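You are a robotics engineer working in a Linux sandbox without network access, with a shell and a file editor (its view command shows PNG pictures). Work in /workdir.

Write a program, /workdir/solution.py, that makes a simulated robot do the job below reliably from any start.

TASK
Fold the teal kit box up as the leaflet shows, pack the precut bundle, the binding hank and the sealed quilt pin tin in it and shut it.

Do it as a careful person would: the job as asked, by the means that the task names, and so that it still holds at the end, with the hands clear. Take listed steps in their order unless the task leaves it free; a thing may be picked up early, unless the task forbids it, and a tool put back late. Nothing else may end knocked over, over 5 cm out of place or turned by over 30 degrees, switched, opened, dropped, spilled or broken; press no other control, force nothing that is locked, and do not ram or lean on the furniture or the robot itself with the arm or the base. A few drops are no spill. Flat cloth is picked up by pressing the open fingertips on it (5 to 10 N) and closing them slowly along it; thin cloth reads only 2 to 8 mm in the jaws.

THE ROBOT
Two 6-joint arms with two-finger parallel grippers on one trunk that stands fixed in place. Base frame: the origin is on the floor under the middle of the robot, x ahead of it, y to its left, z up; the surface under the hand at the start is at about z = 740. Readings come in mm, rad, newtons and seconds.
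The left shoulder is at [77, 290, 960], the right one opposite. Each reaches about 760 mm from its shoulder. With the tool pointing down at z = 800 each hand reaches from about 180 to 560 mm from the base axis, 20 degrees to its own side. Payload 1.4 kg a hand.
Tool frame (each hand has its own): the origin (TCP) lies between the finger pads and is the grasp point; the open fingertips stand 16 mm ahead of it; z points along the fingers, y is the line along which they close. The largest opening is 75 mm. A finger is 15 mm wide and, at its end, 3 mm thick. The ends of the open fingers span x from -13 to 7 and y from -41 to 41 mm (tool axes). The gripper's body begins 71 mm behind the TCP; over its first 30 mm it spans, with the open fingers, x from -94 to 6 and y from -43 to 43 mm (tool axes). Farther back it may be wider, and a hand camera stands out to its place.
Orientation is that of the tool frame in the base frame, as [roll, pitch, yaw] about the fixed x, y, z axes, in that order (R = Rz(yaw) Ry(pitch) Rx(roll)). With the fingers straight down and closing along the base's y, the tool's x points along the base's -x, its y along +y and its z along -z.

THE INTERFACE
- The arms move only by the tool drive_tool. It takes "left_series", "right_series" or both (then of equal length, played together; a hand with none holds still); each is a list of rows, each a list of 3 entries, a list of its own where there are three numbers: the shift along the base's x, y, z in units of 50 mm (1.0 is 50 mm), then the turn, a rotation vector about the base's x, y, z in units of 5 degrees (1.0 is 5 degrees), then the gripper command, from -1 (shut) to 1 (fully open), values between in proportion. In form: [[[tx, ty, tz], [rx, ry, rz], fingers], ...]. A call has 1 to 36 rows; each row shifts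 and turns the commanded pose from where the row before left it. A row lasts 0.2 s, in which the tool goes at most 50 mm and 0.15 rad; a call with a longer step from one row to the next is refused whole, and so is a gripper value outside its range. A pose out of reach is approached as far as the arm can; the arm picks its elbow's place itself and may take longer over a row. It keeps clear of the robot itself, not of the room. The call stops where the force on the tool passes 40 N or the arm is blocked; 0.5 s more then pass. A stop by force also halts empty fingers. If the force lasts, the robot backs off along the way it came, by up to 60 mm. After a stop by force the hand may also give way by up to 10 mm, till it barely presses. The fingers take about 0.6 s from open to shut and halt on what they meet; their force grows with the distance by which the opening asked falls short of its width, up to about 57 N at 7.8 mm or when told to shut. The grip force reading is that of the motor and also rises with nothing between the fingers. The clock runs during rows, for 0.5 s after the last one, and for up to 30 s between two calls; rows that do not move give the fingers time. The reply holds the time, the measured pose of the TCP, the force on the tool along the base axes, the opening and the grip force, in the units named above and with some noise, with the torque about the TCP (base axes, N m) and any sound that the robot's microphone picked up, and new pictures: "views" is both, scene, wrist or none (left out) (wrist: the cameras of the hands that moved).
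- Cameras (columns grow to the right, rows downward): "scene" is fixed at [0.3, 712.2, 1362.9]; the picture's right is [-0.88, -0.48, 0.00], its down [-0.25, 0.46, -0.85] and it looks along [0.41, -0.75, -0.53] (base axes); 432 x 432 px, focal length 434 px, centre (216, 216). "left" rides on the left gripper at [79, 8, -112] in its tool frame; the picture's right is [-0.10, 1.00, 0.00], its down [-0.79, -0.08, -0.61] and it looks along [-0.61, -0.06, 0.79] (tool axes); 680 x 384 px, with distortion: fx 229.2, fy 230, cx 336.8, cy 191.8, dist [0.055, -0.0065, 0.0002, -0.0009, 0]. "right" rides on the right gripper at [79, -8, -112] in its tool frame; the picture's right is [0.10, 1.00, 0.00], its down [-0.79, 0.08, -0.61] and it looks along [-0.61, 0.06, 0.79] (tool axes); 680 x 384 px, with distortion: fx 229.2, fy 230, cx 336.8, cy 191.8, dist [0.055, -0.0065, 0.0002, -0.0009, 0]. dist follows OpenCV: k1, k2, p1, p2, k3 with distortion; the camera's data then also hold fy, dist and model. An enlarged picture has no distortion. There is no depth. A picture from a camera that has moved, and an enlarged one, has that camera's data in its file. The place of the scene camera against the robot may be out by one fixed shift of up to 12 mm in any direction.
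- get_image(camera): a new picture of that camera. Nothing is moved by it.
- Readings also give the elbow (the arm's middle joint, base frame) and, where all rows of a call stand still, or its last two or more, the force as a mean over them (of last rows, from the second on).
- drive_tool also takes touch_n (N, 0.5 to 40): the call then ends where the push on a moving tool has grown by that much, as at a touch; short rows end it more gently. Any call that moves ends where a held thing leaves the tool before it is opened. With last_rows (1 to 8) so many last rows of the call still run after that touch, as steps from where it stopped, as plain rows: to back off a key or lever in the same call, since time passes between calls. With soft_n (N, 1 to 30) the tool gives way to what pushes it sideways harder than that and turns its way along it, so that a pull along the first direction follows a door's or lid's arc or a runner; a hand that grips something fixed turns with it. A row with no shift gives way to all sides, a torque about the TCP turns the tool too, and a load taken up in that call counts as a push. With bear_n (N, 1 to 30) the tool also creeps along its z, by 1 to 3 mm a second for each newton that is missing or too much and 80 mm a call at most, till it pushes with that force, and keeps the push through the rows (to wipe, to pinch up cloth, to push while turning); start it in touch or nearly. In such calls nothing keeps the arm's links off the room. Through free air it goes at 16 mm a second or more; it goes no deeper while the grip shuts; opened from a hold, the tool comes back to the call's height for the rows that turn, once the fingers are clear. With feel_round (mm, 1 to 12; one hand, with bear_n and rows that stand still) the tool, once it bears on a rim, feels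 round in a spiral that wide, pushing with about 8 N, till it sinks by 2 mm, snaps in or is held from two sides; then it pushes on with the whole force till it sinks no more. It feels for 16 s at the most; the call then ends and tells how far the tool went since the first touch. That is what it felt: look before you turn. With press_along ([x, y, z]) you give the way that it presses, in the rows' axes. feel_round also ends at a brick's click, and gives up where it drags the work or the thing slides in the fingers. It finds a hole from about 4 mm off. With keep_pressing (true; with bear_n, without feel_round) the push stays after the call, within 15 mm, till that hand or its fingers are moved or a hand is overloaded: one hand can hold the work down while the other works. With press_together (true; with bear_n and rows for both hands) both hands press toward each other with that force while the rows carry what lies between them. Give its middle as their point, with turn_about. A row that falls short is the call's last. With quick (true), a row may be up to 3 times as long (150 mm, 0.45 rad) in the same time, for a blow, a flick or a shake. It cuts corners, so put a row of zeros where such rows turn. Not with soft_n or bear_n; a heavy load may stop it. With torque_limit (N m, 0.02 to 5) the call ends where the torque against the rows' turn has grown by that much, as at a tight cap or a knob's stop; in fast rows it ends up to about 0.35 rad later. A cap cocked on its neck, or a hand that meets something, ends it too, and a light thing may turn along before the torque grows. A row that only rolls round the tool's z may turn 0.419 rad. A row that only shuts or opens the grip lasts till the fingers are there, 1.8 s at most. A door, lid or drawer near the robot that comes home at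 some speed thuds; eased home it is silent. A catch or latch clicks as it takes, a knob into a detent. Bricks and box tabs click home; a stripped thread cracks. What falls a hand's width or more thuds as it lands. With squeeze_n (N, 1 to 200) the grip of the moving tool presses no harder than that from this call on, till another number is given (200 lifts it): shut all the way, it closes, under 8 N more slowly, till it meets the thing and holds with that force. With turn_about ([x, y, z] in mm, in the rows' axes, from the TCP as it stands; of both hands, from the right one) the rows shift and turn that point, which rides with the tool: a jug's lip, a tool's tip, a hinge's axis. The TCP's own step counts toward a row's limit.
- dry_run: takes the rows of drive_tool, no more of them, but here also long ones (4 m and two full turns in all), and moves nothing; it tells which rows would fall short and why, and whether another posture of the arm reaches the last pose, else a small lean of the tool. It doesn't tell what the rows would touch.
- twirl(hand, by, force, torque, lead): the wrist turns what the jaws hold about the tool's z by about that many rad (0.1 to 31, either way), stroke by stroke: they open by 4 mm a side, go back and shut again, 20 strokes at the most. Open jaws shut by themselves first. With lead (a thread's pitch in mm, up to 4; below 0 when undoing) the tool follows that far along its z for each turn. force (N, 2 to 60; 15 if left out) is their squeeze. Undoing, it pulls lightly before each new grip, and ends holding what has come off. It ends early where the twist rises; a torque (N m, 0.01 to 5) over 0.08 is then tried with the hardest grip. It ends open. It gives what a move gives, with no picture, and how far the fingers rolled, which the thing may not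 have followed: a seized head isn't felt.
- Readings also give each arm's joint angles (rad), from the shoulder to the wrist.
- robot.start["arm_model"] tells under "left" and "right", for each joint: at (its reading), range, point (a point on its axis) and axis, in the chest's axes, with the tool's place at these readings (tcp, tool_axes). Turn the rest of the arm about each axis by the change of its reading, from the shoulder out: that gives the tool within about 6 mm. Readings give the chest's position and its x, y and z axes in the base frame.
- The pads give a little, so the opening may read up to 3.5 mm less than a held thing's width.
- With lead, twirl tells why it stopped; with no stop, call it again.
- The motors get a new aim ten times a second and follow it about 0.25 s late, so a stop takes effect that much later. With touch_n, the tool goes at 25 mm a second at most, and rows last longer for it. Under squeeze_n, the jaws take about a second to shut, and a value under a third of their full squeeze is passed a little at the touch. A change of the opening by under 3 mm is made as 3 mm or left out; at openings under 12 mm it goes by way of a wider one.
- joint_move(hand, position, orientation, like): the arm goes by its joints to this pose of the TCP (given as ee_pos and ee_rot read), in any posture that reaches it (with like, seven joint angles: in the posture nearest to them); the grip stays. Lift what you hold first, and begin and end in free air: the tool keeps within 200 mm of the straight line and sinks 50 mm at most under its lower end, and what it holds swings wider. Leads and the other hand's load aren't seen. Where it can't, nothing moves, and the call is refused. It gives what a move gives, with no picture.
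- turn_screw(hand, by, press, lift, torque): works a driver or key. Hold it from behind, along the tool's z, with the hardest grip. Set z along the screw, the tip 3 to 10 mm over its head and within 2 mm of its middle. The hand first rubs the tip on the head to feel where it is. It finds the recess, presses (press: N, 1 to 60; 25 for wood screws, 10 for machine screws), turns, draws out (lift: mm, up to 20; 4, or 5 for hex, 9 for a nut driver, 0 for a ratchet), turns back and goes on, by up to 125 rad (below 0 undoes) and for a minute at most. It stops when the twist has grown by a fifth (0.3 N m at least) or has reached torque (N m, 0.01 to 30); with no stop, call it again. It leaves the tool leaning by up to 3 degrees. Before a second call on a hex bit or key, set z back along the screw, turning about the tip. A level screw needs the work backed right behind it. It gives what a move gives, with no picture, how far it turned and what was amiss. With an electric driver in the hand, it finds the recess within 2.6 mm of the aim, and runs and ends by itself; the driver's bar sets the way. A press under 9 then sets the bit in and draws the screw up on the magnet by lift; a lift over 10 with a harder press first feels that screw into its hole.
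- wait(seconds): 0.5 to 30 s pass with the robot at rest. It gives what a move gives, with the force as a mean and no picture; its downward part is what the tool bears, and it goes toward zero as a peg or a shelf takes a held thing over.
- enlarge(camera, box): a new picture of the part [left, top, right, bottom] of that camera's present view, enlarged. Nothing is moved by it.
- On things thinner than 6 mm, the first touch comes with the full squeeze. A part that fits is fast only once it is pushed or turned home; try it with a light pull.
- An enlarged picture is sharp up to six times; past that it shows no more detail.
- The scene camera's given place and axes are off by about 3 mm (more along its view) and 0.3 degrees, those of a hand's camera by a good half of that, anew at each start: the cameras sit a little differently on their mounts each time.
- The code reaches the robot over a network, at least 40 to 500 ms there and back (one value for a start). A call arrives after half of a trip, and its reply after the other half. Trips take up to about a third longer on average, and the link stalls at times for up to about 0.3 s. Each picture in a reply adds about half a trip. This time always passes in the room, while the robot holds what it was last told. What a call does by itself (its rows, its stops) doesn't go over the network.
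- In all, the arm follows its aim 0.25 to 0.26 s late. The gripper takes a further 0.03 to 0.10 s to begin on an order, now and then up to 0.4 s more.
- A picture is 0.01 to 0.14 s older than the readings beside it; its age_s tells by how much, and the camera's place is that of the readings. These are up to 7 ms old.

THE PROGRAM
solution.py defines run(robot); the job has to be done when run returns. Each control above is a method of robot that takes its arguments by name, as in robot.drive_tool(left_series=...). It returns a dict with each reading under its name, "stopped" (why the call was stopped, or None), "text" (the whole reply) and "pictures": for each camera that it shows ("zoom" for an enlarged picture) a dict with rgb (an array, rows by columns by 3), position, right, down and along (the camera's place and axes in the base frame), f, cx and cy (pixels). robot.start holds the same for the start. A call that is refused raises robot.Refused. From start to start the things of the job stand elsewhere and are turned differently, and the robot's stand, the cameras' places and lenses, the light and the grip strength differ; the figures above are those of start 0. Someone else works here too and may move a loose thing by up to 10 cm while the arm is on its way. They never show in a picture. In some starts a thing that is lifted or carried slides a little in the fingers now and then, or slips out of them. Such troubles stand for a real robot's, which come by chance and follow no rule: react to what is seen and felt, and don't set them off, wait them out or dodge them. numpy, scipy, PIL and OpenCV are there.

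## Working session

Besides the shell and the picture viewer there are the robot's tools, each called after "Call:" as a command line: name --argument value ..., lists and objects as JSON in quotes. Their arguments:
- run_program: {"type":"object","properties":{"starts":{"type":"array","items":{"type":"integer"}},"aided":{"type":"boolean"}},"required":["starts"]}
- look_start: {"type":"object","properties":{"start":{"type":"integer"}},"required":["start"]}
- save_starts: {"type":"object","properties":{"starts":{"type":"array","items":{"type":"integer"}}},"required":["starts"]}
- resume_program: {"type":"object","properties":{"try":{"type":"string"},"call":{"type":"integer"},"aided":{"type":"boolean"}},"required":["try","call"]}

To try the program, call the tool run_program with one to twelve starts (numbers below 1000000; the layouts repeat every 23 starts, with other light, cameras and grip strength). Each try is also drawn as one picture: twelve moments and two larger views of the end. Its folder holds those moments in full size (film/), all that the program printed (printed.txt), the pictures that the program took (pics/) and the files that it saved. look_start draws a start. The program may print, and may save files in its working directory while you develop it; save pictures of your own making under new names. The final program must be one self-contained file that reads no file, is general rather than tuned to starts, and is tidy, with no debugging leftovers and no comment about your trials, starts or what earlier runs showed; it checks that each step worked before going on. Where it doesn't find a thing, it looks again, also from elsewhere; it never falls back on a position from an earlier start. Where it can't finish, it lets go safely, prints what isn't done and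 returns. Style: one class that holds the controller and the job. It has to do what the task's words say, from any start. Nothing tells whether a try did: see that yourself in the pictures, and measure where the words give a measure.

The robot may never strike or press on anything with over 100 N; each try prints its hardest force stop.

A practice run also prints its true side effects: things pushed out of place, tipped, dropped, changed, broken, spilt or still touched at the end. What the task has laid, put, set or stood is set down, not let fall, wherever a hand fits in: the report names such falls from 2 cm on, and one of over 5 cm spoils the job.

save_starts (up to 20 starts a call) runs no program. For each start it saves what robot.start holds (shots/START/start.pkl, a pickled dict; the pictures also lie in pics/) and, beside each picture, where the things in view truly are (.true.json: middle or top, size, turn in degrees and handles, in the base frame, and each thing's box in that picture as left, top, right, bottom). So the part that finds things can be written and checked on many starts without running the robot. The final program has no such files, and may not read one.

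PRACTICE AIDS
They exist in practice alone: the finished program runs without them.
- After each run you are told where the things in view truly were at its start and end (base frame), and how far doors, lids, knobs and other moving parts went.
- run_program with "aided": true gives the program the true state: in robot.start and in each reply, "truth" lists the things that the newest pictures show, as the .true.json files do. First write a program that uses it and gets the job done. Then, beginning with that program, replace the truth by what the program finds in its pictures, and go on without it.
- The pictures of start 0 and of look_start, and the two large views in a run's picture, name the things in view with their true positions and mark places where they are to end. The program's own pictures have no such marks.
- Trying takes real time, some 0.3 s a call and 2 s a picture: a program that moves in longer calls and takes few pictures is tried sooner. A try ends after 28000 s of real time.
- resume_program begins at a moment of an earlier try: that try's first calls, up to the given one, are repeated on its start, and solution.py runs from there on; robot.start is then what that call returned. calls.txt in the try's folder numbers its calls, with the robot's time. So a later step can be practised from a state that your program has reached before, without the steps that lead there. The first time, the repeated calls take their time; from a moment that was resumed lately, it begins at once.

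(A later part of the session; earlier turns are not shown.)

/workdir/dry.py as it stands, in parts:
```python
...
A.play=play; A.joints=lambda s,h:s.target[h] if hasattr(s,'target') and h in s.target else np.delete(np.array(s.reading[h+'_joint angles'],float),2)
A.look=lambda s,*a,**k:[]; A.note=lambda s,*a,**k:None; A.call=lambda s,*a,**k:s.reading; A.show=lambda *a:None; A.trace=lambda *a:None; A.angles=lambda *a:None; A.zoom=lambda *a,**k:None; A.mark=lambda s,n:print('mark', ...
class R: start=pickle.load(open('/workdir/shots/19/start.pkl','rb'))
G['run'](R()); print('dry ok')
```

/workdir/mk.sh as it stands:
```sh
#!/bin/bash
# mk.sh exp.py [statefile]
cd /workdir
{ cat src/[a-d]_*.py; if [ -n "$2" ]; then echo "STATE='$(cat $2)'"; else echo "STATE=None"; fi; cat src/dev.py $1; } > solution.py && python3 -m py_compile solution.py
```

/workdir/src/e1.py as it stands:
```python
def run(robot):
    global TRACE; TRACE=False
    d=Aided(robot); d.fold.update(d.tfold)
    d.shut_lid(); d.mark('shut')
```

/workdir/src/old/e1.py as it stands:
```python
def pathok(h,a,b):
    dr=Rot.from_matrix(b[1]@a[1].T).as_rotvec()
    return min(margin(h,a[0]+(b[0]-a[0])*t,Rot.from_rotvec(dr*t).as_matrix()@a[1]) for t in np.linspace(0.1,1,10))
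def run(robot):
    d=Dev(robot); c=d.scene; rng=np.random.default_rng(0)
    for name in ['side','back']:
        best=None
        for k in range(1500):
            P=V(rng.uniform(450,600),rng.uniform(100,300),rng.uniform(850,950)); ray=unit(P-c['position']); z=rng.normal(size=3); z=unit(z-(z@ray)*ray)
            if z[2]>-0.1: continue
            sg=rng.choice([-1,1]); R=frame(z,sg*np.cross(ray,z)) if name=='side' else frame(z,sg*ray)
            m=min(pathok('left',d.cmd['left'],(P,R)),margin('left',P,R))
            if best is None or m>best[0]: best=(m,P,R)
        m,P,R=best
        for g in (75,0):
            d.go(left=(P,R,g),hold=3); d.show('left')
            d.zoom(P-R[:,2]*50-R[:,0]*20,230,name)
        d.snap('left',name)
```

```bash
cd /workdir && cat src/d_fold.py
```

```text
    # ---------------------------------------------------------------- handling the card

    def hold(self, hand, point, axes, gap=0.0, force=14.0, brace=(0, 0)):
        """Pins the blank to the table with the fingertips, pushing partly along the fingers to spare the wrist."""
        push = force * (0.25 * axes[:, 2] * (1, 1, 0) - UP) + vec(*brace, 0)
        self.travel(hand, self.aim(vec(*point, 22), axes, gap))
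        self.move(40, **{hand: [self.aim(vec(*point, 5), axes, gap), self.aim(vec(*point, 3), axes, gap, -4 * UP),
                                self.aim(vec(*point, 3), axes, gap, push)]})

    def drag(self, shift, swing, reach=95):
        """One stroke of both hands on the flat blank; it follows by about half of the fingers' way."""
        ways = {}
        for hand, s in SIDE.items():
            ways[hand] = []
            for t in np.linspace(0, 1, 4 + int(abs(swing) / 10)):
                arm = turn(2, np.radians((t - 0.5) * swing)) @ vec(0, s * reach, 0)
                tip = vec(*(self.box[:2] + (t - 0.2) * shift), TABLE + 3) + arm
                ways[hand].append(Aim(tip, self.natural(hand, tip, 28), 0.0, -7 * UP))
        for hand, way in ways.items():
            self.travel(hand, way[0]._replace(tip=way[0].tip + 22 * UP, force=np.zeros(3)))
        self.move(50, **{hand: [self.aimed(hand, -20 * UP), way[0]] for hand, way in ways.items()})
        self.move(70, **{hand: [b._replace(force=b.force + 2.5 * unit(b.tip - a.tip)) for a, b in zip(way, way[1:])]
                         for hand, way in ways.items()})
        self.move(**{hand: [self.aimed(hand, self.tip(hand) - self.aimed(hand).tip + up * UP, force=np.zeros(3))
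                            for up in (0, 45)] for hand in ways})

    def slide_blank(self, goal):
        for _ in range(16):
            shift, swing = goal[:2] - self.box[:2], wrap(goal[2] - self.box[2])
            way = np.linalg.norm(shift)
            if way < 12 and abs(swing) < 4:
                return
            shift, swing = shift * min(1, 50 / way), np.clip(swing, -32, 32)
            self.drag(shift * (1.25 + 4 / max(way, 8)), swing * (1.5 + 6 / max(abs(swing), 3)))
            self.box = self.box + (*shift, swing)
            self.look('left', 'right', box=(12, 12, 6))
        raise Setback('the blank does not slide into place')

    def crease_force(self, name, angle, lever):
        """The force that holds a crease at an angle: card springs back by two fifths of its bend."""
        length = np.ptp(PANELS[name].outline @ PANELS[name].axis)
        return max(0.3, CREASE_STIFFNESS * length * min(angle - self.fold[name], 6.6 + 0.4 * angle) / lever)

    def lift_edge(self, hand, name, point, folds, squeeze):
        """Curls a short flap up by the friction of one finger on its end, far enough to set its crease."""
        outward, point, gap = vec(np.sign(point[0]), 0, 0), vec(*point, 0), 55.0
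        start = self.on_panel(name, point)[0]
        axes = turn(1, np.arcsin((start[2] + 8) / gap) * outward[0]) @ leaning(90, 3)
        edge = start * (1, 1, 0) - axes[:, 1] * np.sign(axes[:, 1] @ outward) * gap / 2
        self.travel(hand, self.aim(edge + 9 * outward + (30 + start[2]) * UP, axes, gap))
        self.move(40, free=True, **{hand: self.aim(edge + 9 * outward + 5 * UP, axes, gap)})
        self.move(20, **{hand: self.aim(edge + 8 * outward, axes, gap, -2.5 * UP)})
        self.move(15, **{hand: [self.aim(edge, axes, gap, -2 * UP - 3.3 * outward)] * 2})
        self.show(hand, 'in')
        way = []
        for t in np.linspace(0, 1, 9):
            now = {key: self.fold[key] + t * (angle - self.fold[key]) for key, angle in folds.items()}
            place, normal = self.on_panel(name, point, now)
            along = self.on_panel(name, point - outward, now)[0] - place
            push = min(squeeze, 2.8 + 10 * t) * along + self.crease_force(name, now[name], 55) * normal
            way.append(self.aim(edge + place - start, axes, gap, push))
        for leg in (way[:3],way[3:6],way[6:]):
            self.move(25, **{hand: leg})
            self.show(hand, 'up'); self.call('get_image', camera=hand); self.angles()
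        self.move(60, **{hand: way[-2:2:-2]})
        self.withdraw(hand, 18 * outward + 15 * UP)

    def arc(self, name, table, angles, inward=0.0, side='left'):
        """Aims that push a panel round its crease with shut fingers.

        The table's rows give, by angle: the place along the crease, the radius and the tool's heading, lean and roll
        (as for the left half of the box).
        """
        panel, table, way = PANELS[name], np.array(table, float), []
        parent, shift = self.panel_frames()[panel.parent]
        hinge, axis = vec(*panel.hinge, 1.5), vec(*panel.axis, 0)
        for angle in angles:
            _, along, radius, *tool = (np.interp(angle, table[:, 0], column) for column in table.T)
            outward, normal = np.array([np.cross(UP, axis), UP]) @ spin(axis * np.radians(angle)).T
            force = self.crease_force(name, angle, radius) * (normal - inward * outward)
            place, axes = sided(side, along * np.abs(axis), leaning(*tool))
            way.append(self.aim(shift + parent @ (hinge + place + radius * outward), axes, 0.0, parent @ force))
        return way

    def get_under(self, hand, first, offset):
        """Slides the shut fingers along the table from an offset in the box frame to the first aim of a stroke."""
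        offset, first = self.box_frame()[1] @ offset, first._replace(force=np.zeros(3))
        self.travel(hand, first._replace(tip=first.tip + 1.5 * offset + 25 * UP))
        self.move(50, free=True, **{hand: first._replace(tip=first.tip + offset + 2 * UP)})
        self.settle(hand)
        self.move(40, **{hand: first._replace(force=-unit(offset))})

    def go_back(self, hand, way):
        self.move(100, **{hand: [aim._replace(force=np.zeros(3)) for aim in way[::-1]]})

    # ---------------------------------------------------------------- the folds

    def raise_lid(self):
        self.hold('right', (-20, 5), leaning(95, 28), 70, 15)
        for _ in range(5):
            if self.on_panel('left wing', vec(-135, 190, 0))[0][2] > 9:
                break
            self.lift_edge('left', 'tuck', (-45, 283), (0, 1), {'back': 18, 'lid': 33, 'tuck': 3}, (-1, 0), 24,
                           3.0 if self.fold['lid'] < 2 else 1.8)
            self.inspect('left', doubts={'back': 2, 'lid': 6, 'tuck': 2}, box=(3, 3, 2))

    def start_front_wall(self):
        self.withdraw('right', (0, 0, 20))
        self.hold('right', (-20, -78), leaning(95, 28), 70, 15)
        table = (125, -104, 236, -12, 60, 90), (179.5, -106, 238, 0, 60, 90)
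        way = [aim._replace(force=0.7 * UP) for aim in self.arc('front', table, np.linspace(179.5, 131, 8))]
        self.get_under('left', way[0], (-42, 8, 0))
        self.move(70, left=way[1:])
        self.note('tilted', 'left')
        self.go_back('left', way[1:])
        self.withdraw('left', (-60, 20, 0))
        self.withdraw('right', (0, 0, 20))
        self.fold['front'] = 12
        self.inspect('left', 'right', doubts={'front': 8, 'back': 5, 'lid': 5, 'left wing': 5})

    def start_back_wall(self):
        self.hold('right', (-20, 5), leaning(95, 28), 70, 15)
        table = (1, -106, 120, 0, 60, 90), (90, -98, 136, -18, 60, 90)
        way = self.arc('back', table, np.linspace(1, 86, 9), -0.2)
        self.get_under('left', way[0], (-42, 8, 0))
        self.push_along('left', way[1:], within=8)
        self.note('part', 'left')
        self.go_back('left', way[3:])
        self.withdraw('left', (-60, 20, 0))
        self.fold['back'] = 32
        self.inspect('left', doubts={'back': 8, 'lid': 8, 'left wing': 8})
        self.withdraw('right', (0, 0, 20))

    def finish_back_wall(self, angle=172):
        self.hold('right', (-80, -27), leaning(92, 54, 89), force=9.5)
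        self.look('left', box=(3, 3, 2))
        table = ((10, -84, 64, -20, 60, 90), (50, -76, 58, -25, 60, 90), (90, -70, 52, -25, 52, 90),
                 (120, -62, 52, -35, 36, 88), (150, -55, 52, -45, 20, 85))
        way = self.arc('back', table, np.linspace(self.fold['back'] - 14, angle - 5, 15), 0.1)
        self.get_under('left', way[0], (-50, 25, 0))
        self.push_along('left', way[1:-2])
        self.push_along('left', [aim._replace(force=1.5 * aim.force) for aim in way[-2:]], most=10)
        self.note('over', 'left')
        self.go_back('left', way[4:])
        self.withdraw('left', (-50, 30, 20))
        self.fold.update({'back': 92, 'lid': -4, 'left back ear': -35, 'right back ear': -35})
        self.inspect('left', doubts={'back': 12, 'lid': 8, 'left wing': 8, 'left back ear': 12, 'right back ear': 12})
        self.withdraw('right', (0, 0, 20))

    def fold_front_wall(self, angle=155):
        self.park('right')
        self.hold('left', (-28, 14), leaning(13, 28, -15), force=22, brace=(0, -2.5))
        self.inspect('right', doubts={'front': 8}, box=(3, 3, 2))
        table = (0, 28, 48, 85, 59, -72), (150, 28, 50, 103, 59, -90)
        way = self.arc('front', table, np.linspace(3, angle - 5, 13), 0.1)
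        self.get_under('right', way[0], (-3, -24, 0))
        self.note('under', 'right')
        self.push_along('right', way[1:])
        self.note('over', 'right')
        self.go_back('right', way[4:])
        self.withdraw('right', (0, -30, 20))
        self.fold.update({'front': 84, 'left front ear': -9, 'right front ear': -9})
        self.inspect('right', doubts={'front': 30})
        self.withdraw('left', (0, 0, 20))

    def front_grip(self, hand, angle=None, force=0.0):
        """The aim of a hand that pinches the front wall on its own side."""
        angle = self.fold['front'] if angle is None else angle
        point = self.on_panel('front', vec(-45, -91, 1.5), {'front': angle})[0]
        return self.aim(*sided(hand, point, turn(0, np.radians(90 - angle)) @ leaning(0, 44)), 0.0,
                        force * vec(0.15 * SIDE[hand], 0, -1))

    def take_box(self, hand):
        self.approach(hand, self.front_grip(hand)._replace(gap=34.0), 70)
        width = self.grip(hand, 0.0)
        self.log('width', width)

    def let_go_box(self, hand):
        self.move(40, **{hand: self.front_grip(hand)})
        self.grip(hand, 26.0)
        self.back_out(hand, 50)

    def shift_box(self, hand, goal):
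        """Slides the box to a pose by its front wall."""
        start, way = self.box.copy(), []
        change = vec(*(goal[:2] - start[:2]), wrap(goal[2] - start[2]))
        for t in np.linspace(0, 1, 3 + int(abs(change[2]) / 12)):
            self.box = start + t * change
            aim = self.front_grip(hand)
            way.append(aim._replace(tip=aim.tip + 2 * UP))
        self.move(70, **{hand: way + [self.front_grip(hand)]})

    def tip_box(self, hand, degrees):
        """The aim at which a hand that pinches the front wall has tipped the box toward its own side."""
        pivot = self.aim(vec(-(98 if self.fold[f'{hand} inner'] > 45 else 219) * SIDE[hand], 0, 0), DOWN).tip
        swing, level = spin(self.box_frame()[1][:, 1] * -np.radians(degrees) * SIDE[hand]), self.front_grip(hand)
        return level._replace(tip=pivot + swing @ (level.tip - pivot), axes=swing @ level.axes, force=0.4 * UP)

    def fold_ear(self, side, wall, angle=170):
        name = f'{side} {wall} ear'
        table = {'back': ((-72, 88, 62, 20, 49, 55), (-25, 88, 43, 18, 48, 75), (150, 88, 43, 38, 54, 103)),
                 'front': ((-35, -88, 43, 25, 48, 8), (150, -88, 43, 1, 50, 8))}[wall]
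        way = self.arc(name, table, np.linspace(self.fold[name] - {'back': 32, 'front': 24}[wall], angle - 6, 13), 0.1, side)
        self.approach(side, way[0])
        self.push_along(side, way[1:], most=4)
        self.note('over', side)
        self.go_back(side, way[6:])
        self.back_out(side)
        self.fold[name] = 88

    def right_back_wall(self, side):
        table = (40, -84, 42, 6, 59, 90), (90, -84, 42, 0, 59, 90)
        way = self.arc('back', table, np.linspace(self.fold['back'] - 28, 86, 4), 0.1, side)
        self.approach(side, way[0], 45)
        self.push_along(side, [aim._replace(force=1.5 * unit(aim.force)) for aim in way[1:]], most=1.5)
        self.note('upright', side)
        self.go_back(side, way[1:])
        self.back_out(side, 45)
        self.note('free', side)

    def rolling(self, side, rows):
        """Aims for rolling a side wall; a row has the leading fingertip's place, the tool's tilt and pitch, the gap and the force."""
        way = []
        for x, y, z, tilt, pitch, gap, fx, fz in rows:
            tilted = turn(1, -np.radians(tilt))
            point, axes = sided(side, vec(x, y, z) - tilted[:, 0] * gap / 2, tilted @ leaning(90, pitch))
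            way.append(self.aim(point, axes, gap, (fx * SIDE[side], 0, fz)))
        return way

    def raise_side(self, side):
        holder, way = OTHER[side], self.rolling(side, (
            (-202, 3, 6, 50, 30, 0, 0.1, 0.3), (-203, 3, 25, 50, 30, 0, 0.2, 1), (-194, 3, 50, 50, 30, 0, 0.5, 1),
            (-174, 3, 74, 50, 30, 20, 0.9, 0.8), (-149, 3, 92, 50, 32, 50, 1.2, 0.6), (-124, 3, 101, 50, 34, 72, 1.5, 0.3),
            (-102, 3, 103, 50, 36, 72, 1.8, 0)))
        self.move(40, **{holder: self.tip_box(holder, 7)})
        self.get_under(side, way[0], (-30 * SIDE[side], 0, 0))
        self.move(40, **{holder: [self.front_grip(holder), self.front_grip(holder, 86, 15)]})
        self.note('down', side)
        self.push_along(side, way[1:], most=2, within=4)
        self.move(40, **{holder: self.front_grip(holder, 90, 15)})
        self.note('up', side)
        self.mark('up')

    def roll_side(self, side):
        self.push_along(side, self.rolling(side, (
            (-89, 3, 104, 50, 40, 72, 2.5, -0.5), (-77, 3, 101, 50, 40, 72, 2.5, -1.2), (-66, 3, 94, 50, 40, 72, 2.5, -2.5),
            (-55, 6, 79, 42, 41, 63, 1.5, -3), (-50, 10, 62, 30, 43, 59, 1, -3.5))), most=3, within=4)
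        for aim in self.rolling(side, (
                (-53, 14, 44, 18, 45, 51, 1, -3.5), (-61, 17, 29, 5, 47, 42, 1, -2.5), (-72, 18, 20, -5, 48, 31, 0.5, -0.5))):
            with suppress(Setback):
                self.move(40, **{side: aim})
        self.note('low', side)
        self.mark('low')
        for squeeze in (30, 35, 40, 40):
            with suppress(Setback):
                self.move(15, squeeze_n=squeeze, **{side: self.rolling(side, [(-93, 18, 24, 2, 48, 0, 0, 2.5)] * 2)})
            width = self.grip(side, 0.0, squeeze)
            self.note('pinch', side)
            self.log('width', width, self.grip(side, 0.0, 5), self.reading[side + '_grip_force'])
            if width < 11:
                break
        self.mark('pinch')
        self.press_side(side)

    def press_side(self, side):
        for depth, force in ((18, 6), (12, 12), (8, 18), (6, 24)):
            aim, = self.rolling(side, [(-94.5, 18, depth, 0, 48, 0, 0, 0)])
            with suppress(Setback):
                self.move(20, **{side: aim._replace(gap=self.gap[side], force=force * self.box_frame()[1] @ (0, 0.3, -1))})
            self.note('press %s' % self.reading[side + '_contact_force'], side)
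        self.move(40, **{side: self.aimed(side, self.tip(side) - self.aimed(side).tip, force=np.zeros(3))})
        self.grip(side, 34.0)
        self.back_out(side, 65)
```

```bash
cd /workdir && sed -i "s/^class R: start=/class R: Refused=RuntimeError; start=/" dry.py && sed -i "s/A.take=lambda \*a:None;/A.take=lambda *a:None; A.resume_exactly=lambda s,h:s.adrift.discard(h); A.log=lambda s,*a:None if a and a[0] in('resync','      ') else print(*a);/" dry.py && ./mk.sh src/e1.py runs/061_start19/state_t1.txt && python3 dry.py
```

```text
mark vee
mark held
mark shut
dry ok
```

Call:
resume_program --try "061_start19" --call 545 --aided true

```text
start 19: the program ran to its end; ended at 963 s after 40 calls; force stops 0; side effects: none; picture: runs/074_start19/film.png
truly, at the start (base frame, mm): teal kit box middle [463.0, -45.0, 741.0], turned -81.0 degrees; precut bundle middle [567.0, -341.0, 749.0], turned 65.0 degrees; teal kit box inside top [466.0, -44.0, 743.0], turned -81.0 degrees; binding hank middle [555.0, 411.0, 748.0], turned -178.0 degrees; sealed quilt pin tin middle [630.0, -224.0, 748.0], turned -167.0 degrees; teal kit box left front ear middle [357.0, 61.0, 741.0], turned to -0.0 degrees (shut 90.0, open 0.0); teal kit box left wall top middle [437.0, 113.0, 741.0], turned to 0.0 degrees (shut 90.0, open 0.0); teal kit box left inner wall middle [432.0, 144.0, 741.0], turned to 0.0 degrees (shut 90.0, open 0.0); teal kit box left outer wall middle [442.0, 81.0, 741.0], turned to -0.0 degrees (shut 90.0, open 0.0); teal kit box right front ear middle [396.0, -178.0, 741.0], turned to -0.0 degrees (shut 90.0, open 0.0); teal kit box front wall middle [376.0, -59.0, 741.0], turned to 0.0 degrees (shut 90.0, open 0.0); teal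 kit box left back ear middle [529.0, 88.0, 741.0], turned to 0.0 degrees (shut 90.0, open 0.0); teal kit box right outer wall middle [483.0, -171.0, 741.0], turned to -0.0 degrees (shut 90.0, open 0.0); teal kit box right wall top middle [488.0, -203.0, 741.0], turned to 0.0 degrees (shut 90.0, open 0.0); teal kit box right inner wall middle [493.0, -234.0, 741.0], turned to 0.0 degrees (shut 90.0, open 0.0); teal kit box back wall middle [550.0, -31.0, 741.0], turned to -0.0 degrees (shut 90.0, open 0.0)
truly, at the end (base frame, mm): teal kit box middle [438.0, -2.0, 741.0], turned -90.0 degrees; precut bundle middle [567.0, -341.0, 749.0], turned 65.0 degrees; binding hank middle [555.0, 411.0, 748.0], turned -178.0 degrees; sealed quilt pin tin middle [630.0, -224.0, 748.0], turned -167.0 degrees; teal kit box front wall middle [379.0, -2.0, 770.0], turned to 89.2 degrees (shut 90.0, open 0.0); teal kit box tuck flap middle [382.0, -2.0, 770.0], turned to 88.8 degrees (shut 90.0, open 0.0); teal kit box right wall top middle [438.0, -97.0, 800.0], turned to 88.1 degrees (shut 90.0, open 0.0); teal kit box right front ear middle [404.0, -97.0, 770.0], turned to 89.5 degrees (shut 90.0, open 0.0); teal kit box left wall top middle [439.0, 93.0, 800.0], turned to 80.0 degrees (shut 90.0, open 0.0); teal kit box lid middle [439.0, -2.0, 797.0], turned to 90.8 degrees (shut 90.0, open 0.0); teal kit box right lid wing middle [438.0, -88.0, 776.0], turned to 93.6 degrees (shut 90.0, open 0.0); teal kit box right inner wall middle [438.0, -93.0, 771.0], turned to 91.2 degrees (shut 90.0, open 0.0); teal kit box right outer wall middle [438.0, -100.0, 771.0], turned to 89.5 degrees (shut 90.0, open 0.0); teal kit box left lid wing middle [439.0, 84.0, 776.0], turned to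 92.8 degrees (shut 90.0, open 0.0); teal kit box left inner wall middle [439.0, 89.0, 772.0], turned to 99.2 degrees (shut 90.0, open 0.0); teal kit box left outer wall middle [439.0, 97.0, 771.0], turned to 89.6 degrees (shut 90.0, open 0.0)
truly, parts that move: teal kit box left front ear turns from 90 (shut) to 0 (open) degrees: -0 at the start, -0 to -0 on the way, -0 at the end; teal kit box left wall top turns from 90 (shut) to 0 (open) degrees: 0 at the start, 0 to 80 on the way, 80 at the end; teal kit box left inner wall turns from 90 (shut) to 0 (open) degrees: 0 at the start, 0 to 99.2 on the way, 99.2 at the end; teal kit box left outer wall turns from 90 (shut) to 0 (open) degrees: -0 at the start, -0 to 89.6 on the way, 89.6 at the end; teal kit box right front ear turns from 90 (shut) to 0 (open) degrees: -0 at the start, -0 to 89.5 on the way, 89.5 at the end; teal kit box front wall turns from 90 (shut) to 0 (open) degrees: 0 at the start, 0 to 89.6 on the way, 89.2 at the end; teal kit box left back ear turns from 90 (shut) to 0 (open) degrees: 0 at the start, 0 to 89.5 on the way, 89.5 at the end; teal kit box right outer wall turns from 90 (shut) to 0 (open) degrees: -0 at the start, -0 to 89.5 on the way, 89.5 at the end
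resync right [ -7.   37.1  -9.1  23.7   8.3 -17.1]
       right [ -7.   32.1  -9.1  23.7   8.3 -15.1]
part r p=[ 21.7  58.  166.4] err=[ 0.3 -0.6  0.2] F=[ 0.  0. -3.] w=44.8
    [421.  -2. -91.]  front=89 back=91 lid=-12 tuck=117 lfe=90? lbe=90 lw=93 lo=90 lt=80 li=99 rfe=90? rbe=90? rw=94 ro=90? rt=88 ri=91?
vee r p=[ 20.4  22.  143.8] err=[-2.8 -6.3 -0.9] F=[ 0.   0.  -5.6] w=28.3
    [421.  -2. -91.]  lid=15 tuck=136
  >> ["left hand out of reach, approached as far as the arm can: row 1 (row 1: the arm can't take that pose from this posture; short by 0.0 mm and 0.07 rad)"]
resync left [-22.4 -14.8  44.1 -44.3 -27.1 -42.1]
       left [-10.4 -12.8   9.1 -15.3 -20.1 -17.1]
alone r p=[ 23.3  19.5 140.4] err=[ 0.1 -8.8 -4.3] F=[ 0.   0.  -5.6] w=28.0
    [422.  -3. -92.]  front=89 lid=18
MARK vee 566 t=920
c42 r p=[ 21.7 -19.6 109.7] err=[-0.3 -6.1  2. ] F=[ 0.  0. -3.] w=28.3
    [422.  -4. -92.]  lid=49 tuck=134
c17 r p=[ 23.2 -26.8  71.9] err=[-3.5 -1.8 -1. ] F=[ 0.   0.  -0.5] w=28.0
    [439.  -6. -92.]  lid=77 tuck=119
held l p=[-52.  -29.3  85.9] err=[-2.  -0.9 -1.7] F=[ 0.  0. -2.] w=0.0
    [441.  -6. -91.]  lid=78 tuck=116
MARK held 575 t=932
out l p=[-51.5 -29.3  83.8] err=[-1.5 -0.9 -3.8] F=[ 0.  0. -2.] w=0.0
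    [442.  -6. -91.]  lid=79 tuck=98
press l p=[-57.1 -36.2  59.8] err=[-7.1 -3.4  0.2] F=[  0.   0. -12.] w=0.0
    [438.  -2. -90.]  lid=91 tuck=88
free [438.  -2. -90.]  
later [438.  -2. -90.]  
MARK shut 585 t=963
```

View /workdir/runs/074_start19/film.png

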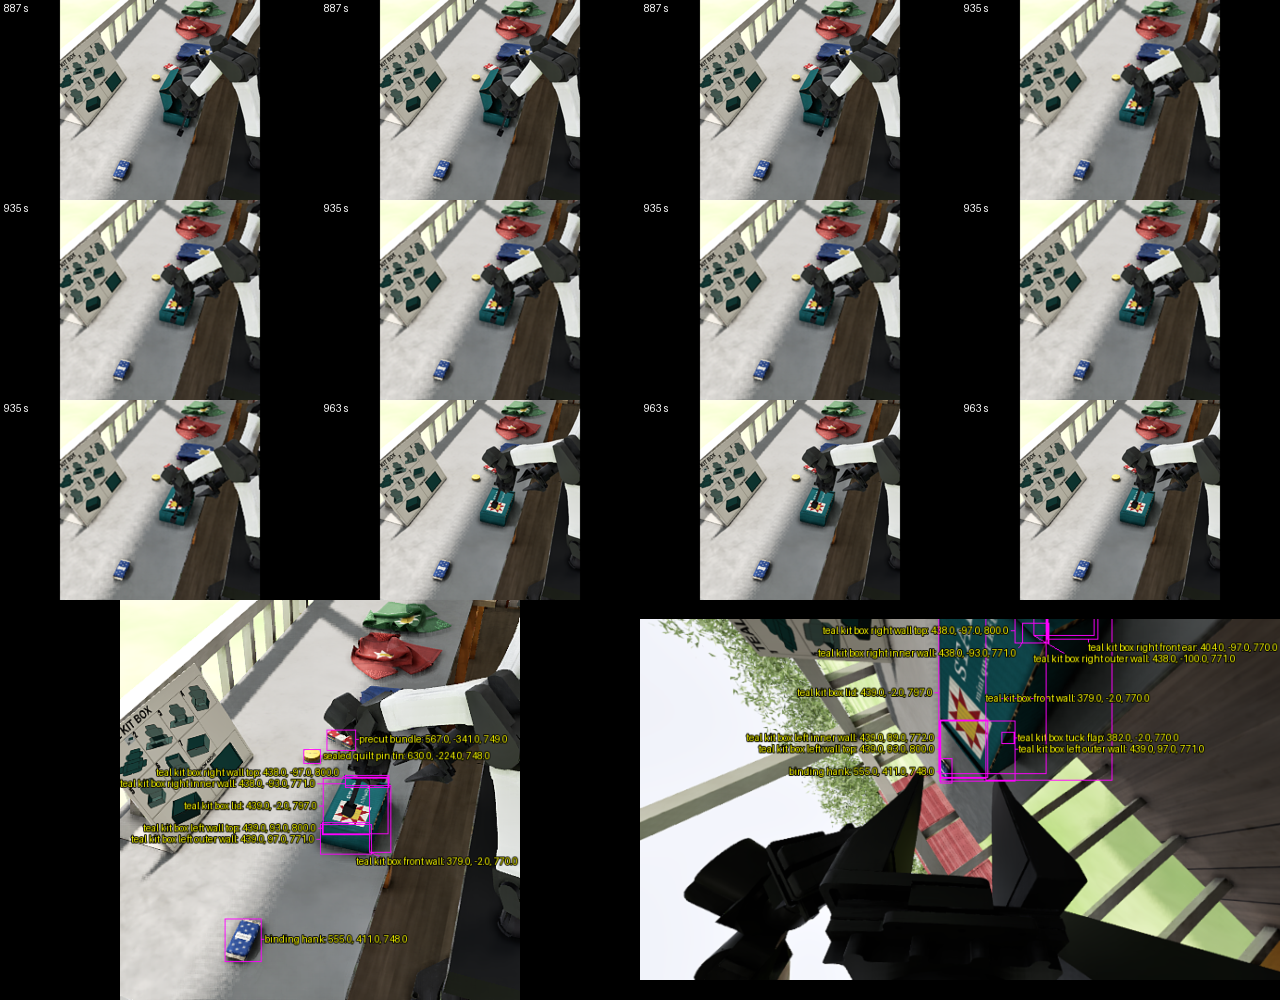

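```bash
cd /workdir && cat src/c_see.py && ls runs/074_start19
```

```text
    # ---------------------------------------------------------------- seeing the card

    def mount(self, hand):
        """The place and axes of a hand's camera from its fingertips, as the robot gives them."""
        picture = (self.robot.start.get('pictures') or {}).get(hand) or self.call('get_image', camera=hand)['pictures'][hand]
        tool = Rotation.from_euler('xyz', self.reading[hand + '_ee_rot']).as_matrix()
        axes = np.column_stack([picture[key] for key in ('right', 'down', 'along')])
        return (np.array(picture['position']) - self.reading[hand + '_ee_pos']) @ tool - TIP, tool.T @ axes

    def camera_pose(self, hand, q, bias=None):
        bias = self.bias[hand] if bias is None else bias
        tip, tool = self.forward(hand, q, bias)
        return tip + tool @ (self.mounts[hand][0] + bias[10:13]), tool @ spin(bias[13:]) @ self.mounts[hand][1]

    def see(self, *cameras):
        views = []
        for camera in cameras:
            for _ in range(4):
                before = [self.joints(hand) for hand in SIDE if hand == camera]
                picture = self.call('get_image', camera=camera)['pictures'][camera]
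                if not before or np.abs(self.joints(camera) - before[0]).max() < 0.0025:
                    break
                self.call('wait', seconds=0.5)
            views.append(self.view(camera, picture))
        return views

    def view(self, camera, picture):
        """A picture without distortion, with how teal each pixel is and which ones the arms hide."""
        rgb, focal, centre = picture['rgb'], picture['f'], vec(picture['cx'], picture['cy']) - 0.5
        hidden = np.zeros(rgb.shape[:2], np.uint8)
        if picture.get('dist') is not None:
            ideal = np.array([[focal, 0, centre[0]], [0, focal, centre[1]], [0, 0, 1]])
            lens = ideal + np.diag([0, picture['fy'] - focal, 0])
            rgb, inside = (cv2.undistort(image, lens, np.array(picture['dist'], float), None, ideal) for image in (rgb, hidden + 9))
            hidden = cv2.dilate((inside < 9).astype(np.uint8), np.ones((5, 5)))
        if camera in SIDE:
            place, axes = self.camera_pose(camera, self.joints(camera))
        else:
            place, axes = np.array(picture['position']), np.column_stack([picture[key] for key in ('right', 'down', 'along')])
        red, green, blue = np.moveaxis(cv2.GaussianBlur(rgb.astype(np.float32), (0, 0), 0.6), -1, 0)
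        teal = (np.minimum(green, 1.15 * blue) - red) / (green + 25)
        view = View(camera, rgb, teal, hidden, place, axes, focal, centre)
        hidden[self.arms_in(view, {hand: self.joints(hand) for hand in SIDE}) & (teal < 0.2)] = 1
        return view

    def arms_in(self, view, postures):
        arms = np.zeros(view.teal.shape, np.uint8)
        for hand, q in postures.items():
            centres, radii = self.spheres(hand, q[None], self.gap[hand])
            for pixel, depth, radius in zip(*project(view, centres[0]), radii + (6 if hand == view.camera else 14)):
                if depth > 1.3 * radius and np.abs(pixel).max() < 3000:
                    cv2.circle(arms, tuple(pixel.astype(int).tolist()), int(view.focal * radius / depth), 1, -1)
        return arms > 0

    def placed_panels(self, box, folds):
        """Rotations and shifts, stacked, that take the flat panels to their places in the base frame."""
        origin, frame = self.box_frame(box)
        axes, shifts = map(np.array, zip(*self.panel_frames(folds).values()))
        return frame @ axes, origin + shifts @ frame.T

    @staticmethod
    def faces_seen(view, axes, shifts):
        """For each panel the height in the flat blank of the face that is turned to the camera."""
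        return 3.0 * (np.einsum('ij,ij->i', view.place - shifts, axes[..., 2]) > 1.5)

    def silhouette(self, view, axes, shifts, scale=1):
        mask = np.zeros([size // scale for size in view.teal.shape], np.uint8)
        for panel, turned, shift, face in zip(PANELS.values(), axes, shifts, self.faces_seen(view, axes, shifts)):
            corners = panel.outline @ turned[:, :2].T + shift + face * turned[:, 2]
            depth = (corners - view.place) @ view.axes[:, 2] - 15
            if depth.min() < 0:
                cut = [[a] * bool(da > 0) + [a + (b - a) * da / (da - db)] * bool(da * db < 0)
                       for a, b, da, db in zip(corners, np.roll(corners, -1, 0), depth, np.roll(depth, -1) + 1e-9)]
                corners = np.array(sum(cut, []))
            if len(corners):
                pixels = (project(view, corners)[0] + 0.5) / scale - 0.5
                cv2.fillPoly(mask, [np.round(pixels * 8).astype(np.int32)], 1, shift=3)
        return mask

    def match_rim(self, view, axes, shifts, span):
        """Finds the teal's edge within span pixels of the model's silhouette.

        Gives the panel and flat point of each match, its pixel and the edge's normal there.
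        """
        panel = RIM[:, 0].astype(int)
        flat = np.column_stack([RIM[:, 1:3], self.faces_seen(view, axes, shifts)[panel]])
        steps = flat, flat + RIM[:, [4, 3, 3]] * (-1, 1, 0), flat + RIM[:, [3, 4, 4]] * (1, 1, 0)
        (pixel, depth), (ahead, _), (beyond, _) = (
            project(view, np.einsum('nij,nj->ni', axes[panel], points) + shifts[panel]) for points in steps)
        normal = (ahead - pixel)[:, ::-1] * (1, -1)
        normal *= (np.sign(((beyond - pixel) * normal).sum(1)) / (np.linalg.norm(normal, axis=1) + 1e-9))[:, None]

        def across(image, offsets, outside=0):
            return sample(image, pixel[:, None] + normal[:, None] * offsets[:, None], outside)

        covered = across(self.silhouette(view, axes, shifts), vec(2, 3.5, 5)).any(1)
        offsets = np.arange(-span - 1, span + 1.1, 0.25)
        profile = across(view.teal, offsets, np.nan)
        drop = np.nan_to_num(profile[:, :-8] - profile[:, 8:]) * (across(view.hidden, offsets[4:-4], 1) == 0)
        best = np.argmax(drop * np.exp(-0.5 * (offsets[4:-4] / span) ** 2), 1)
        good = (depth > 30) & ~covered & (drop[np.arange(len(best)), best] > 0.11) & (across(view.hidden, vec(-2, 2), 1) == 0).all(1)
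        return panel[good], flat[good], (pixel + normal * offsets[4:-4][best, None])[good], normal[good]

    def fit(self, views, doubts, box_doubt=(8, 8, 3), camera_doubt=2.5, spans=(12, 7, 4, 3)):
        """Fits the box's pose, the creases named in doubts and the cameras' poses to the teal's edges.

        Doubts are in mm and degrees. Gives the pose, the creases, the views as corrected and the misfits.
        """
        camera_doubts = np.repeat([camera_doubt, camera_doubt / 300], 3)
        scale = np.concatenate([box_doubt, list(doubts.values())] + [camera_doubts] * len(views))
        first = 3 + len(doubts)

        def unpack(x):
            x = x * scale
            return (self.box + x[:3], {name: self.fold[name] + change for name, change in zip(doubts, x[3:])},
                    [nudged(view, change) for view, change in zip(views, x[first:].reshape(-1, 6))])

        def misfits(x):
            box, folds, cameras = unpack(x)
            axes, shifts = self.placed_panels(box, folds)
            return np.concatenate([
                ((project(view, np.einsum('nij,nj->ni', axes[panel], flat) + shifts[panel])[0] - pixel) * normal).sum(1)
                for view, (panel, flat, pixel, normal) in zip(cameras, matches)])

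        x = np.zeros(len(scale))
        for span in spans:
            box, folds, cameras = unpack(x)
            matches = [self.match_rim(view, *self.placed_panels(box, folds), span) for view in cameras]
            here = misfits(x)
            slopes = np.column_stack([(misfits(x + 1e-3 * step) - here) / 1e-3 for step in np.eye(len(x))])
            change = np.zeros(len(x))
            for width in span * vec(1, 0.5, 0.25, 0.17, 0.17):
                weighted = slopes.T / (1 + ((here + slopes @ change) / width) ** 2) / (0.5 * span) ** 2
                change = -np.linalg.solve(weighted @ slopes + np.eye(len(x)), weighted @ here + x)
            x = x + change
        spread = np.sqrt(np.diag(np.linalg.inv(weighted @ slopes + np.eye(len(x))))) * scale
        return *unpack(x), misfits(x), spread

    @staticmethod
    def evidence(view):
        """For each pixel: 1 where it shows the card, -1 where it does not and 0 where that is unknown."""
        return np.clip((view.teal - 0.17) / 0.06, -1, 1) * (view.hidden == 0)

    def search(self, views, doubts, box_doubt):
        """Tries out poses and creases, one at a time, for the silhouette that covers the teal best."""
        shrunk = [cv2.resize(self.evidence(view), None, fx=0.25, fy=0.25, interpolation=cv2.INTER_AREA) for view in views]
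        start, scale = np.r_[self.box, [self.fold[name] for name in doubts]], np.r_[box_doubt, list(doubts.values())]

        def cover(x):
            placed = self.placed_panels(x[:3], dict(zip(doubts, x[3:])))
            return sum((self.silhouette(view, *placed, 4) * image).sum() for view, image in zip(views, shrunk)) \
                - 2 * (((x - start) / scale) ** 2).sum()

        x = start
        for share in (3, 2, 1, 0.5):
            for step in np.diag(scale)[np.argsort(-np.r_[0, 0, 0, scale[3:]], kind='stable')]:
                count = 1 + 2 * int(max(3, share * step.sum() / 4))
                x = max((x + t * step for t in np.linspace(-share, share, count)), key=cover)
        self.box = x[:3]
        self.fold.update(zip(doubts, x[3:]))

    def find_blank(self, views):
        """Slides and turns the flat blank's shape over the teal as it lies on the table."""
        cell, half = 5, 60
        grid = np.stack(np.meshgrid(np.arange(-30, 1000, cell), np.arange(-650, 650, cell), TABLE + 3.0), -1)[:, :, 0]
        teal = 0
        for view in views:
            pixel, depth = project(view, grid)
            teal = teal + sample(self.evidence(view), pixel) * (depth > 30)
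        found = []
        for yaw in range(-180, 180, 4):
            shape = np.zeros((2 * half + 1,) * 2, np.float32)
            for panel in PANELS.values():
                cv2.fillPoly(shape, [np.round(panel.outline @ turn(2, np.radians(yaw))[:2, :2].T / cell + half).astype(np.int32)], 1)
            _, score, _, (column, row) = cv2.minMaxLoc(cv2.matchTemplate(teal.astype(np.float32), shape, cv2.TM_CCORR))
            found.append((score / shape.sum(), *grid[row + half, column + half, :2], yaw))
        if max(found)[0] < 0.3:
            raise Setback('the blank is not to be seen')
        self.box = np.array(max(found)[1:])

    def survey_poses(self, hand, count):
        """Postures of an arm, as unlike as may be, in which its camera sees the blank from near by."""
        middle, options = self.aim(vec(0, 50, 0), DOWN).tip, []
        for _ in range(4000):
            tip = self.random.uniform((280, -100, 815), (590, 240, 890)) * (1, SIDE[hand], 1)
            axes = turn(2, self.random.uniform(-1.3, 1.3)) @ self.natural(hand, tip, *self.random.uniform((0, -100), (58, 100)))
            sight = unit(middle - tip - axes @ self.mounts[hand][0])
            if sight @ axes @ self.mounts[hand][1] @ unit((0, -0.2, 1)) > 0.88 and sight[2] < -0.55:
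                q = self.inverse(hand, tip, axes)
                if self.joint_room(q) > 0.12 and self.clearances(hand, q[None], 0).min() > 35:
                    options.append(q)
        poses = sorted(options, key=lambda q: self.camera_pose(hand, q)[1][2, 2])[:1]
        while 0 < len(poses) < count:
            poses.append(max(options, key=lambda q: min(np.linalg.norm((q - p) * (3, 3, 3, 1.5, 1.5, 1)) for p in poses)))
        return poses[:1] + sorted(poses[1:], key=lambda q: q[5])

    def calibrate(self):
        """Learns how each arm's true pose differs from its readings, from pictures of the flat blank."""
        guess, sightings = self.box.copy(), {hand: [] for hand in SIDE}
        scale = np.r_[7, 7, 1, BIAS_DOUBT, BIAS_DOUBT]

        def misfits(x):
            origin, frame = self.box_frame(guess + x[:3] * scale[:3])
            rows = [np.zeros((0, 6))]
            for hand, bias in zip(SIDE, (x * scale)[3:].reshape(2, -1)):
                if sightings[hand]:
                    q, places, axes = map(np.array, zip(*sightings[hand]))
                    place, turned = self.camera_pose(hand, q, bias)
                    swing = twist(frame @ axes, turned)
                    rows.append(np.hstack([origin + places @ frame.T - place + np.cross(swing, 150 * turned[..., 2]), 200 * swing]))
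            return np.concatenate(rows)

        x = np.zeros(len(scale))
        for hand in SIDE:
            for q in self.survey_poses(hand, 11):
                self.travel(hand, Aim(*self.forward(hand, q), 0.0, np.zeros(3)))
                views = self.see(hand)
                self.search(views, {}, (15, 15, 4))
                _, _, (view,), errors, spread = self.fit(views, {}, (0.01,) * 3, 25, (20, 14, 10, 7, 4, 3, 3))
                if (np.abs(errors) < 1).sum() > max(90, 0.75 * len(errors)):
                    sightings[hand].append((self.joints(hand), self.in_box(view.place), self.box_frame()[1].T @ view.axes))
                    x = least_squares(lambda x: np.r_[misfits(x).ravel(), x], x, loss='soft_l1', f_scale=1.5, max_nfev=8).x
                    self.bias = dict(zip(SIDE, (x * scale)[3:].reshape(2, -1)))
                self.box = guess + x[:3] * scale[:3]
            self.park(hand)
        errors = np.linalg.norm(misfits(x), axis=1)
        self.log('calibrated', [len(s) for s in sightings.values()], np.sort(errors), self.box, self.bias)
        if min(map(len, sightings.values())) < 6 or np.percentile(errors, 80) > 5:
            raise Setback('the pictures of the blank do not agree')

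    def viewpoints(self, hand, point, count):
        """Postures of an arm, picked at random, in which its camera has a point in view ahead of the fingers."""
        options = []
        for _ in range(150 * count):
            heading, dip, roll, far = self.random.uniform((-180, 42, -110, 230), (180, 88, 110, 400))
            sight = leaning(heading, 90 - dip, roll)
            axes = sight @ turn(1, np.radians(18))
            q = self.inverse(hand, point - far * sight[:, 2] - axes @ self.mounts[hand][0], axes)
            if self.joint_room(q) > 0.12 and self.clearances(hand, q[None], self.gap[hand]).min() > 50:
                options.append(q)
            if len(options) == count:
                break
        return options

    def take_stand(self, hand, doubts, box_doubt, earlier):
        """Moves a hand to where its picture will tell most about the box, beyond what earlier views tell."""
        placed = self.placed_panels(self.box, {})
        middles = [axes[:, :2] @ panel.outline.mean(0) + shift
                   for (name, panel), axes, shift in zip(PANELS.items(), *placed) if name == 'base' or name in doubts]

        def imagined(q):
            view = View(hand, None, np.zeros((340, 620)), None, *self.camera_pose(hand, q), 229, vec(310, 170))
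            return view._replace(teal=self.silhouette(view, *placed).astype(np.float32),
                                 hidden=self.arms_in(view, self.target | {hand: q}).astype(np.uint8))

        def cost(q):
            spread = self.fit(earlier + [imagined(q)], doubts, box_doubt, 1.5, (4,))[-1]
            return np.log(spread ** 2 + 1).sum() + np.linalg.norm((q - self.target[hand]) * LEVER) / 800

        for q in sorted(self.viewpoints(hand, np.mean(middles, 0), 24), key=cost)[:3]:
            with suppress(Setback):
                self.travel(hand, Aim(*self.forward(hand, q), self.gap[hand], np.zeros(3)))
                return [imagined(q)]
        return []

    def inspect(self, *hands, box=(8, 8, 4), doubts=None):
        """Looks at the box with free hands, from well chosen places."""
        earlier = []
        for hand in hands:
            earlier += self.take_stand(hand, doubts or {}, box, earlier)
        return self.look(*hands, box=box, doubts=doubts)

    def look(self, *cameras, box=(6, 6, 2), doubts=None):
        """Brings the pose of the box and its creases up to date; doubts says how far off they may be."""
        views, doubts = self.see(*cameras), doubts or {}
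        self.search(views, {name: doubt for name, doubt in doubts.items() if doubt > 4}, box)
        self.box, folds, views, errors, spread = self.fit(views, doubts, box, 1.5, (8, 5, 3, 3))
        self.fold.update(folds)
        self.log('  seen', len(errors), (np.abs(errors) < 1).mean().round(2), spread[:3 + len(doubts)])
        return views
calls.txt
film
film.png
p120_zoom.pkl
p120_zoom.png
p121_zoom.pkl
p121_zoom.png
p122_zoom.pkl
p122_zoom.png
p123_zoom.pkl
p123_zoom.png
p124_zoom.pkl
p124_zoom.png
p125_zoom.pkl
p125_zoom.png
p126_zoom.pkl
p126_zoom.png
p127_zoom.pkl
p127_zoom.png
p128_zoom.pkl
p128_zoom.png
p129_zoom.pkl
p129_zoom.png
pics
printed.txt
solution.py
state_held.txt
state_shut.txt
state_vee.txt
```

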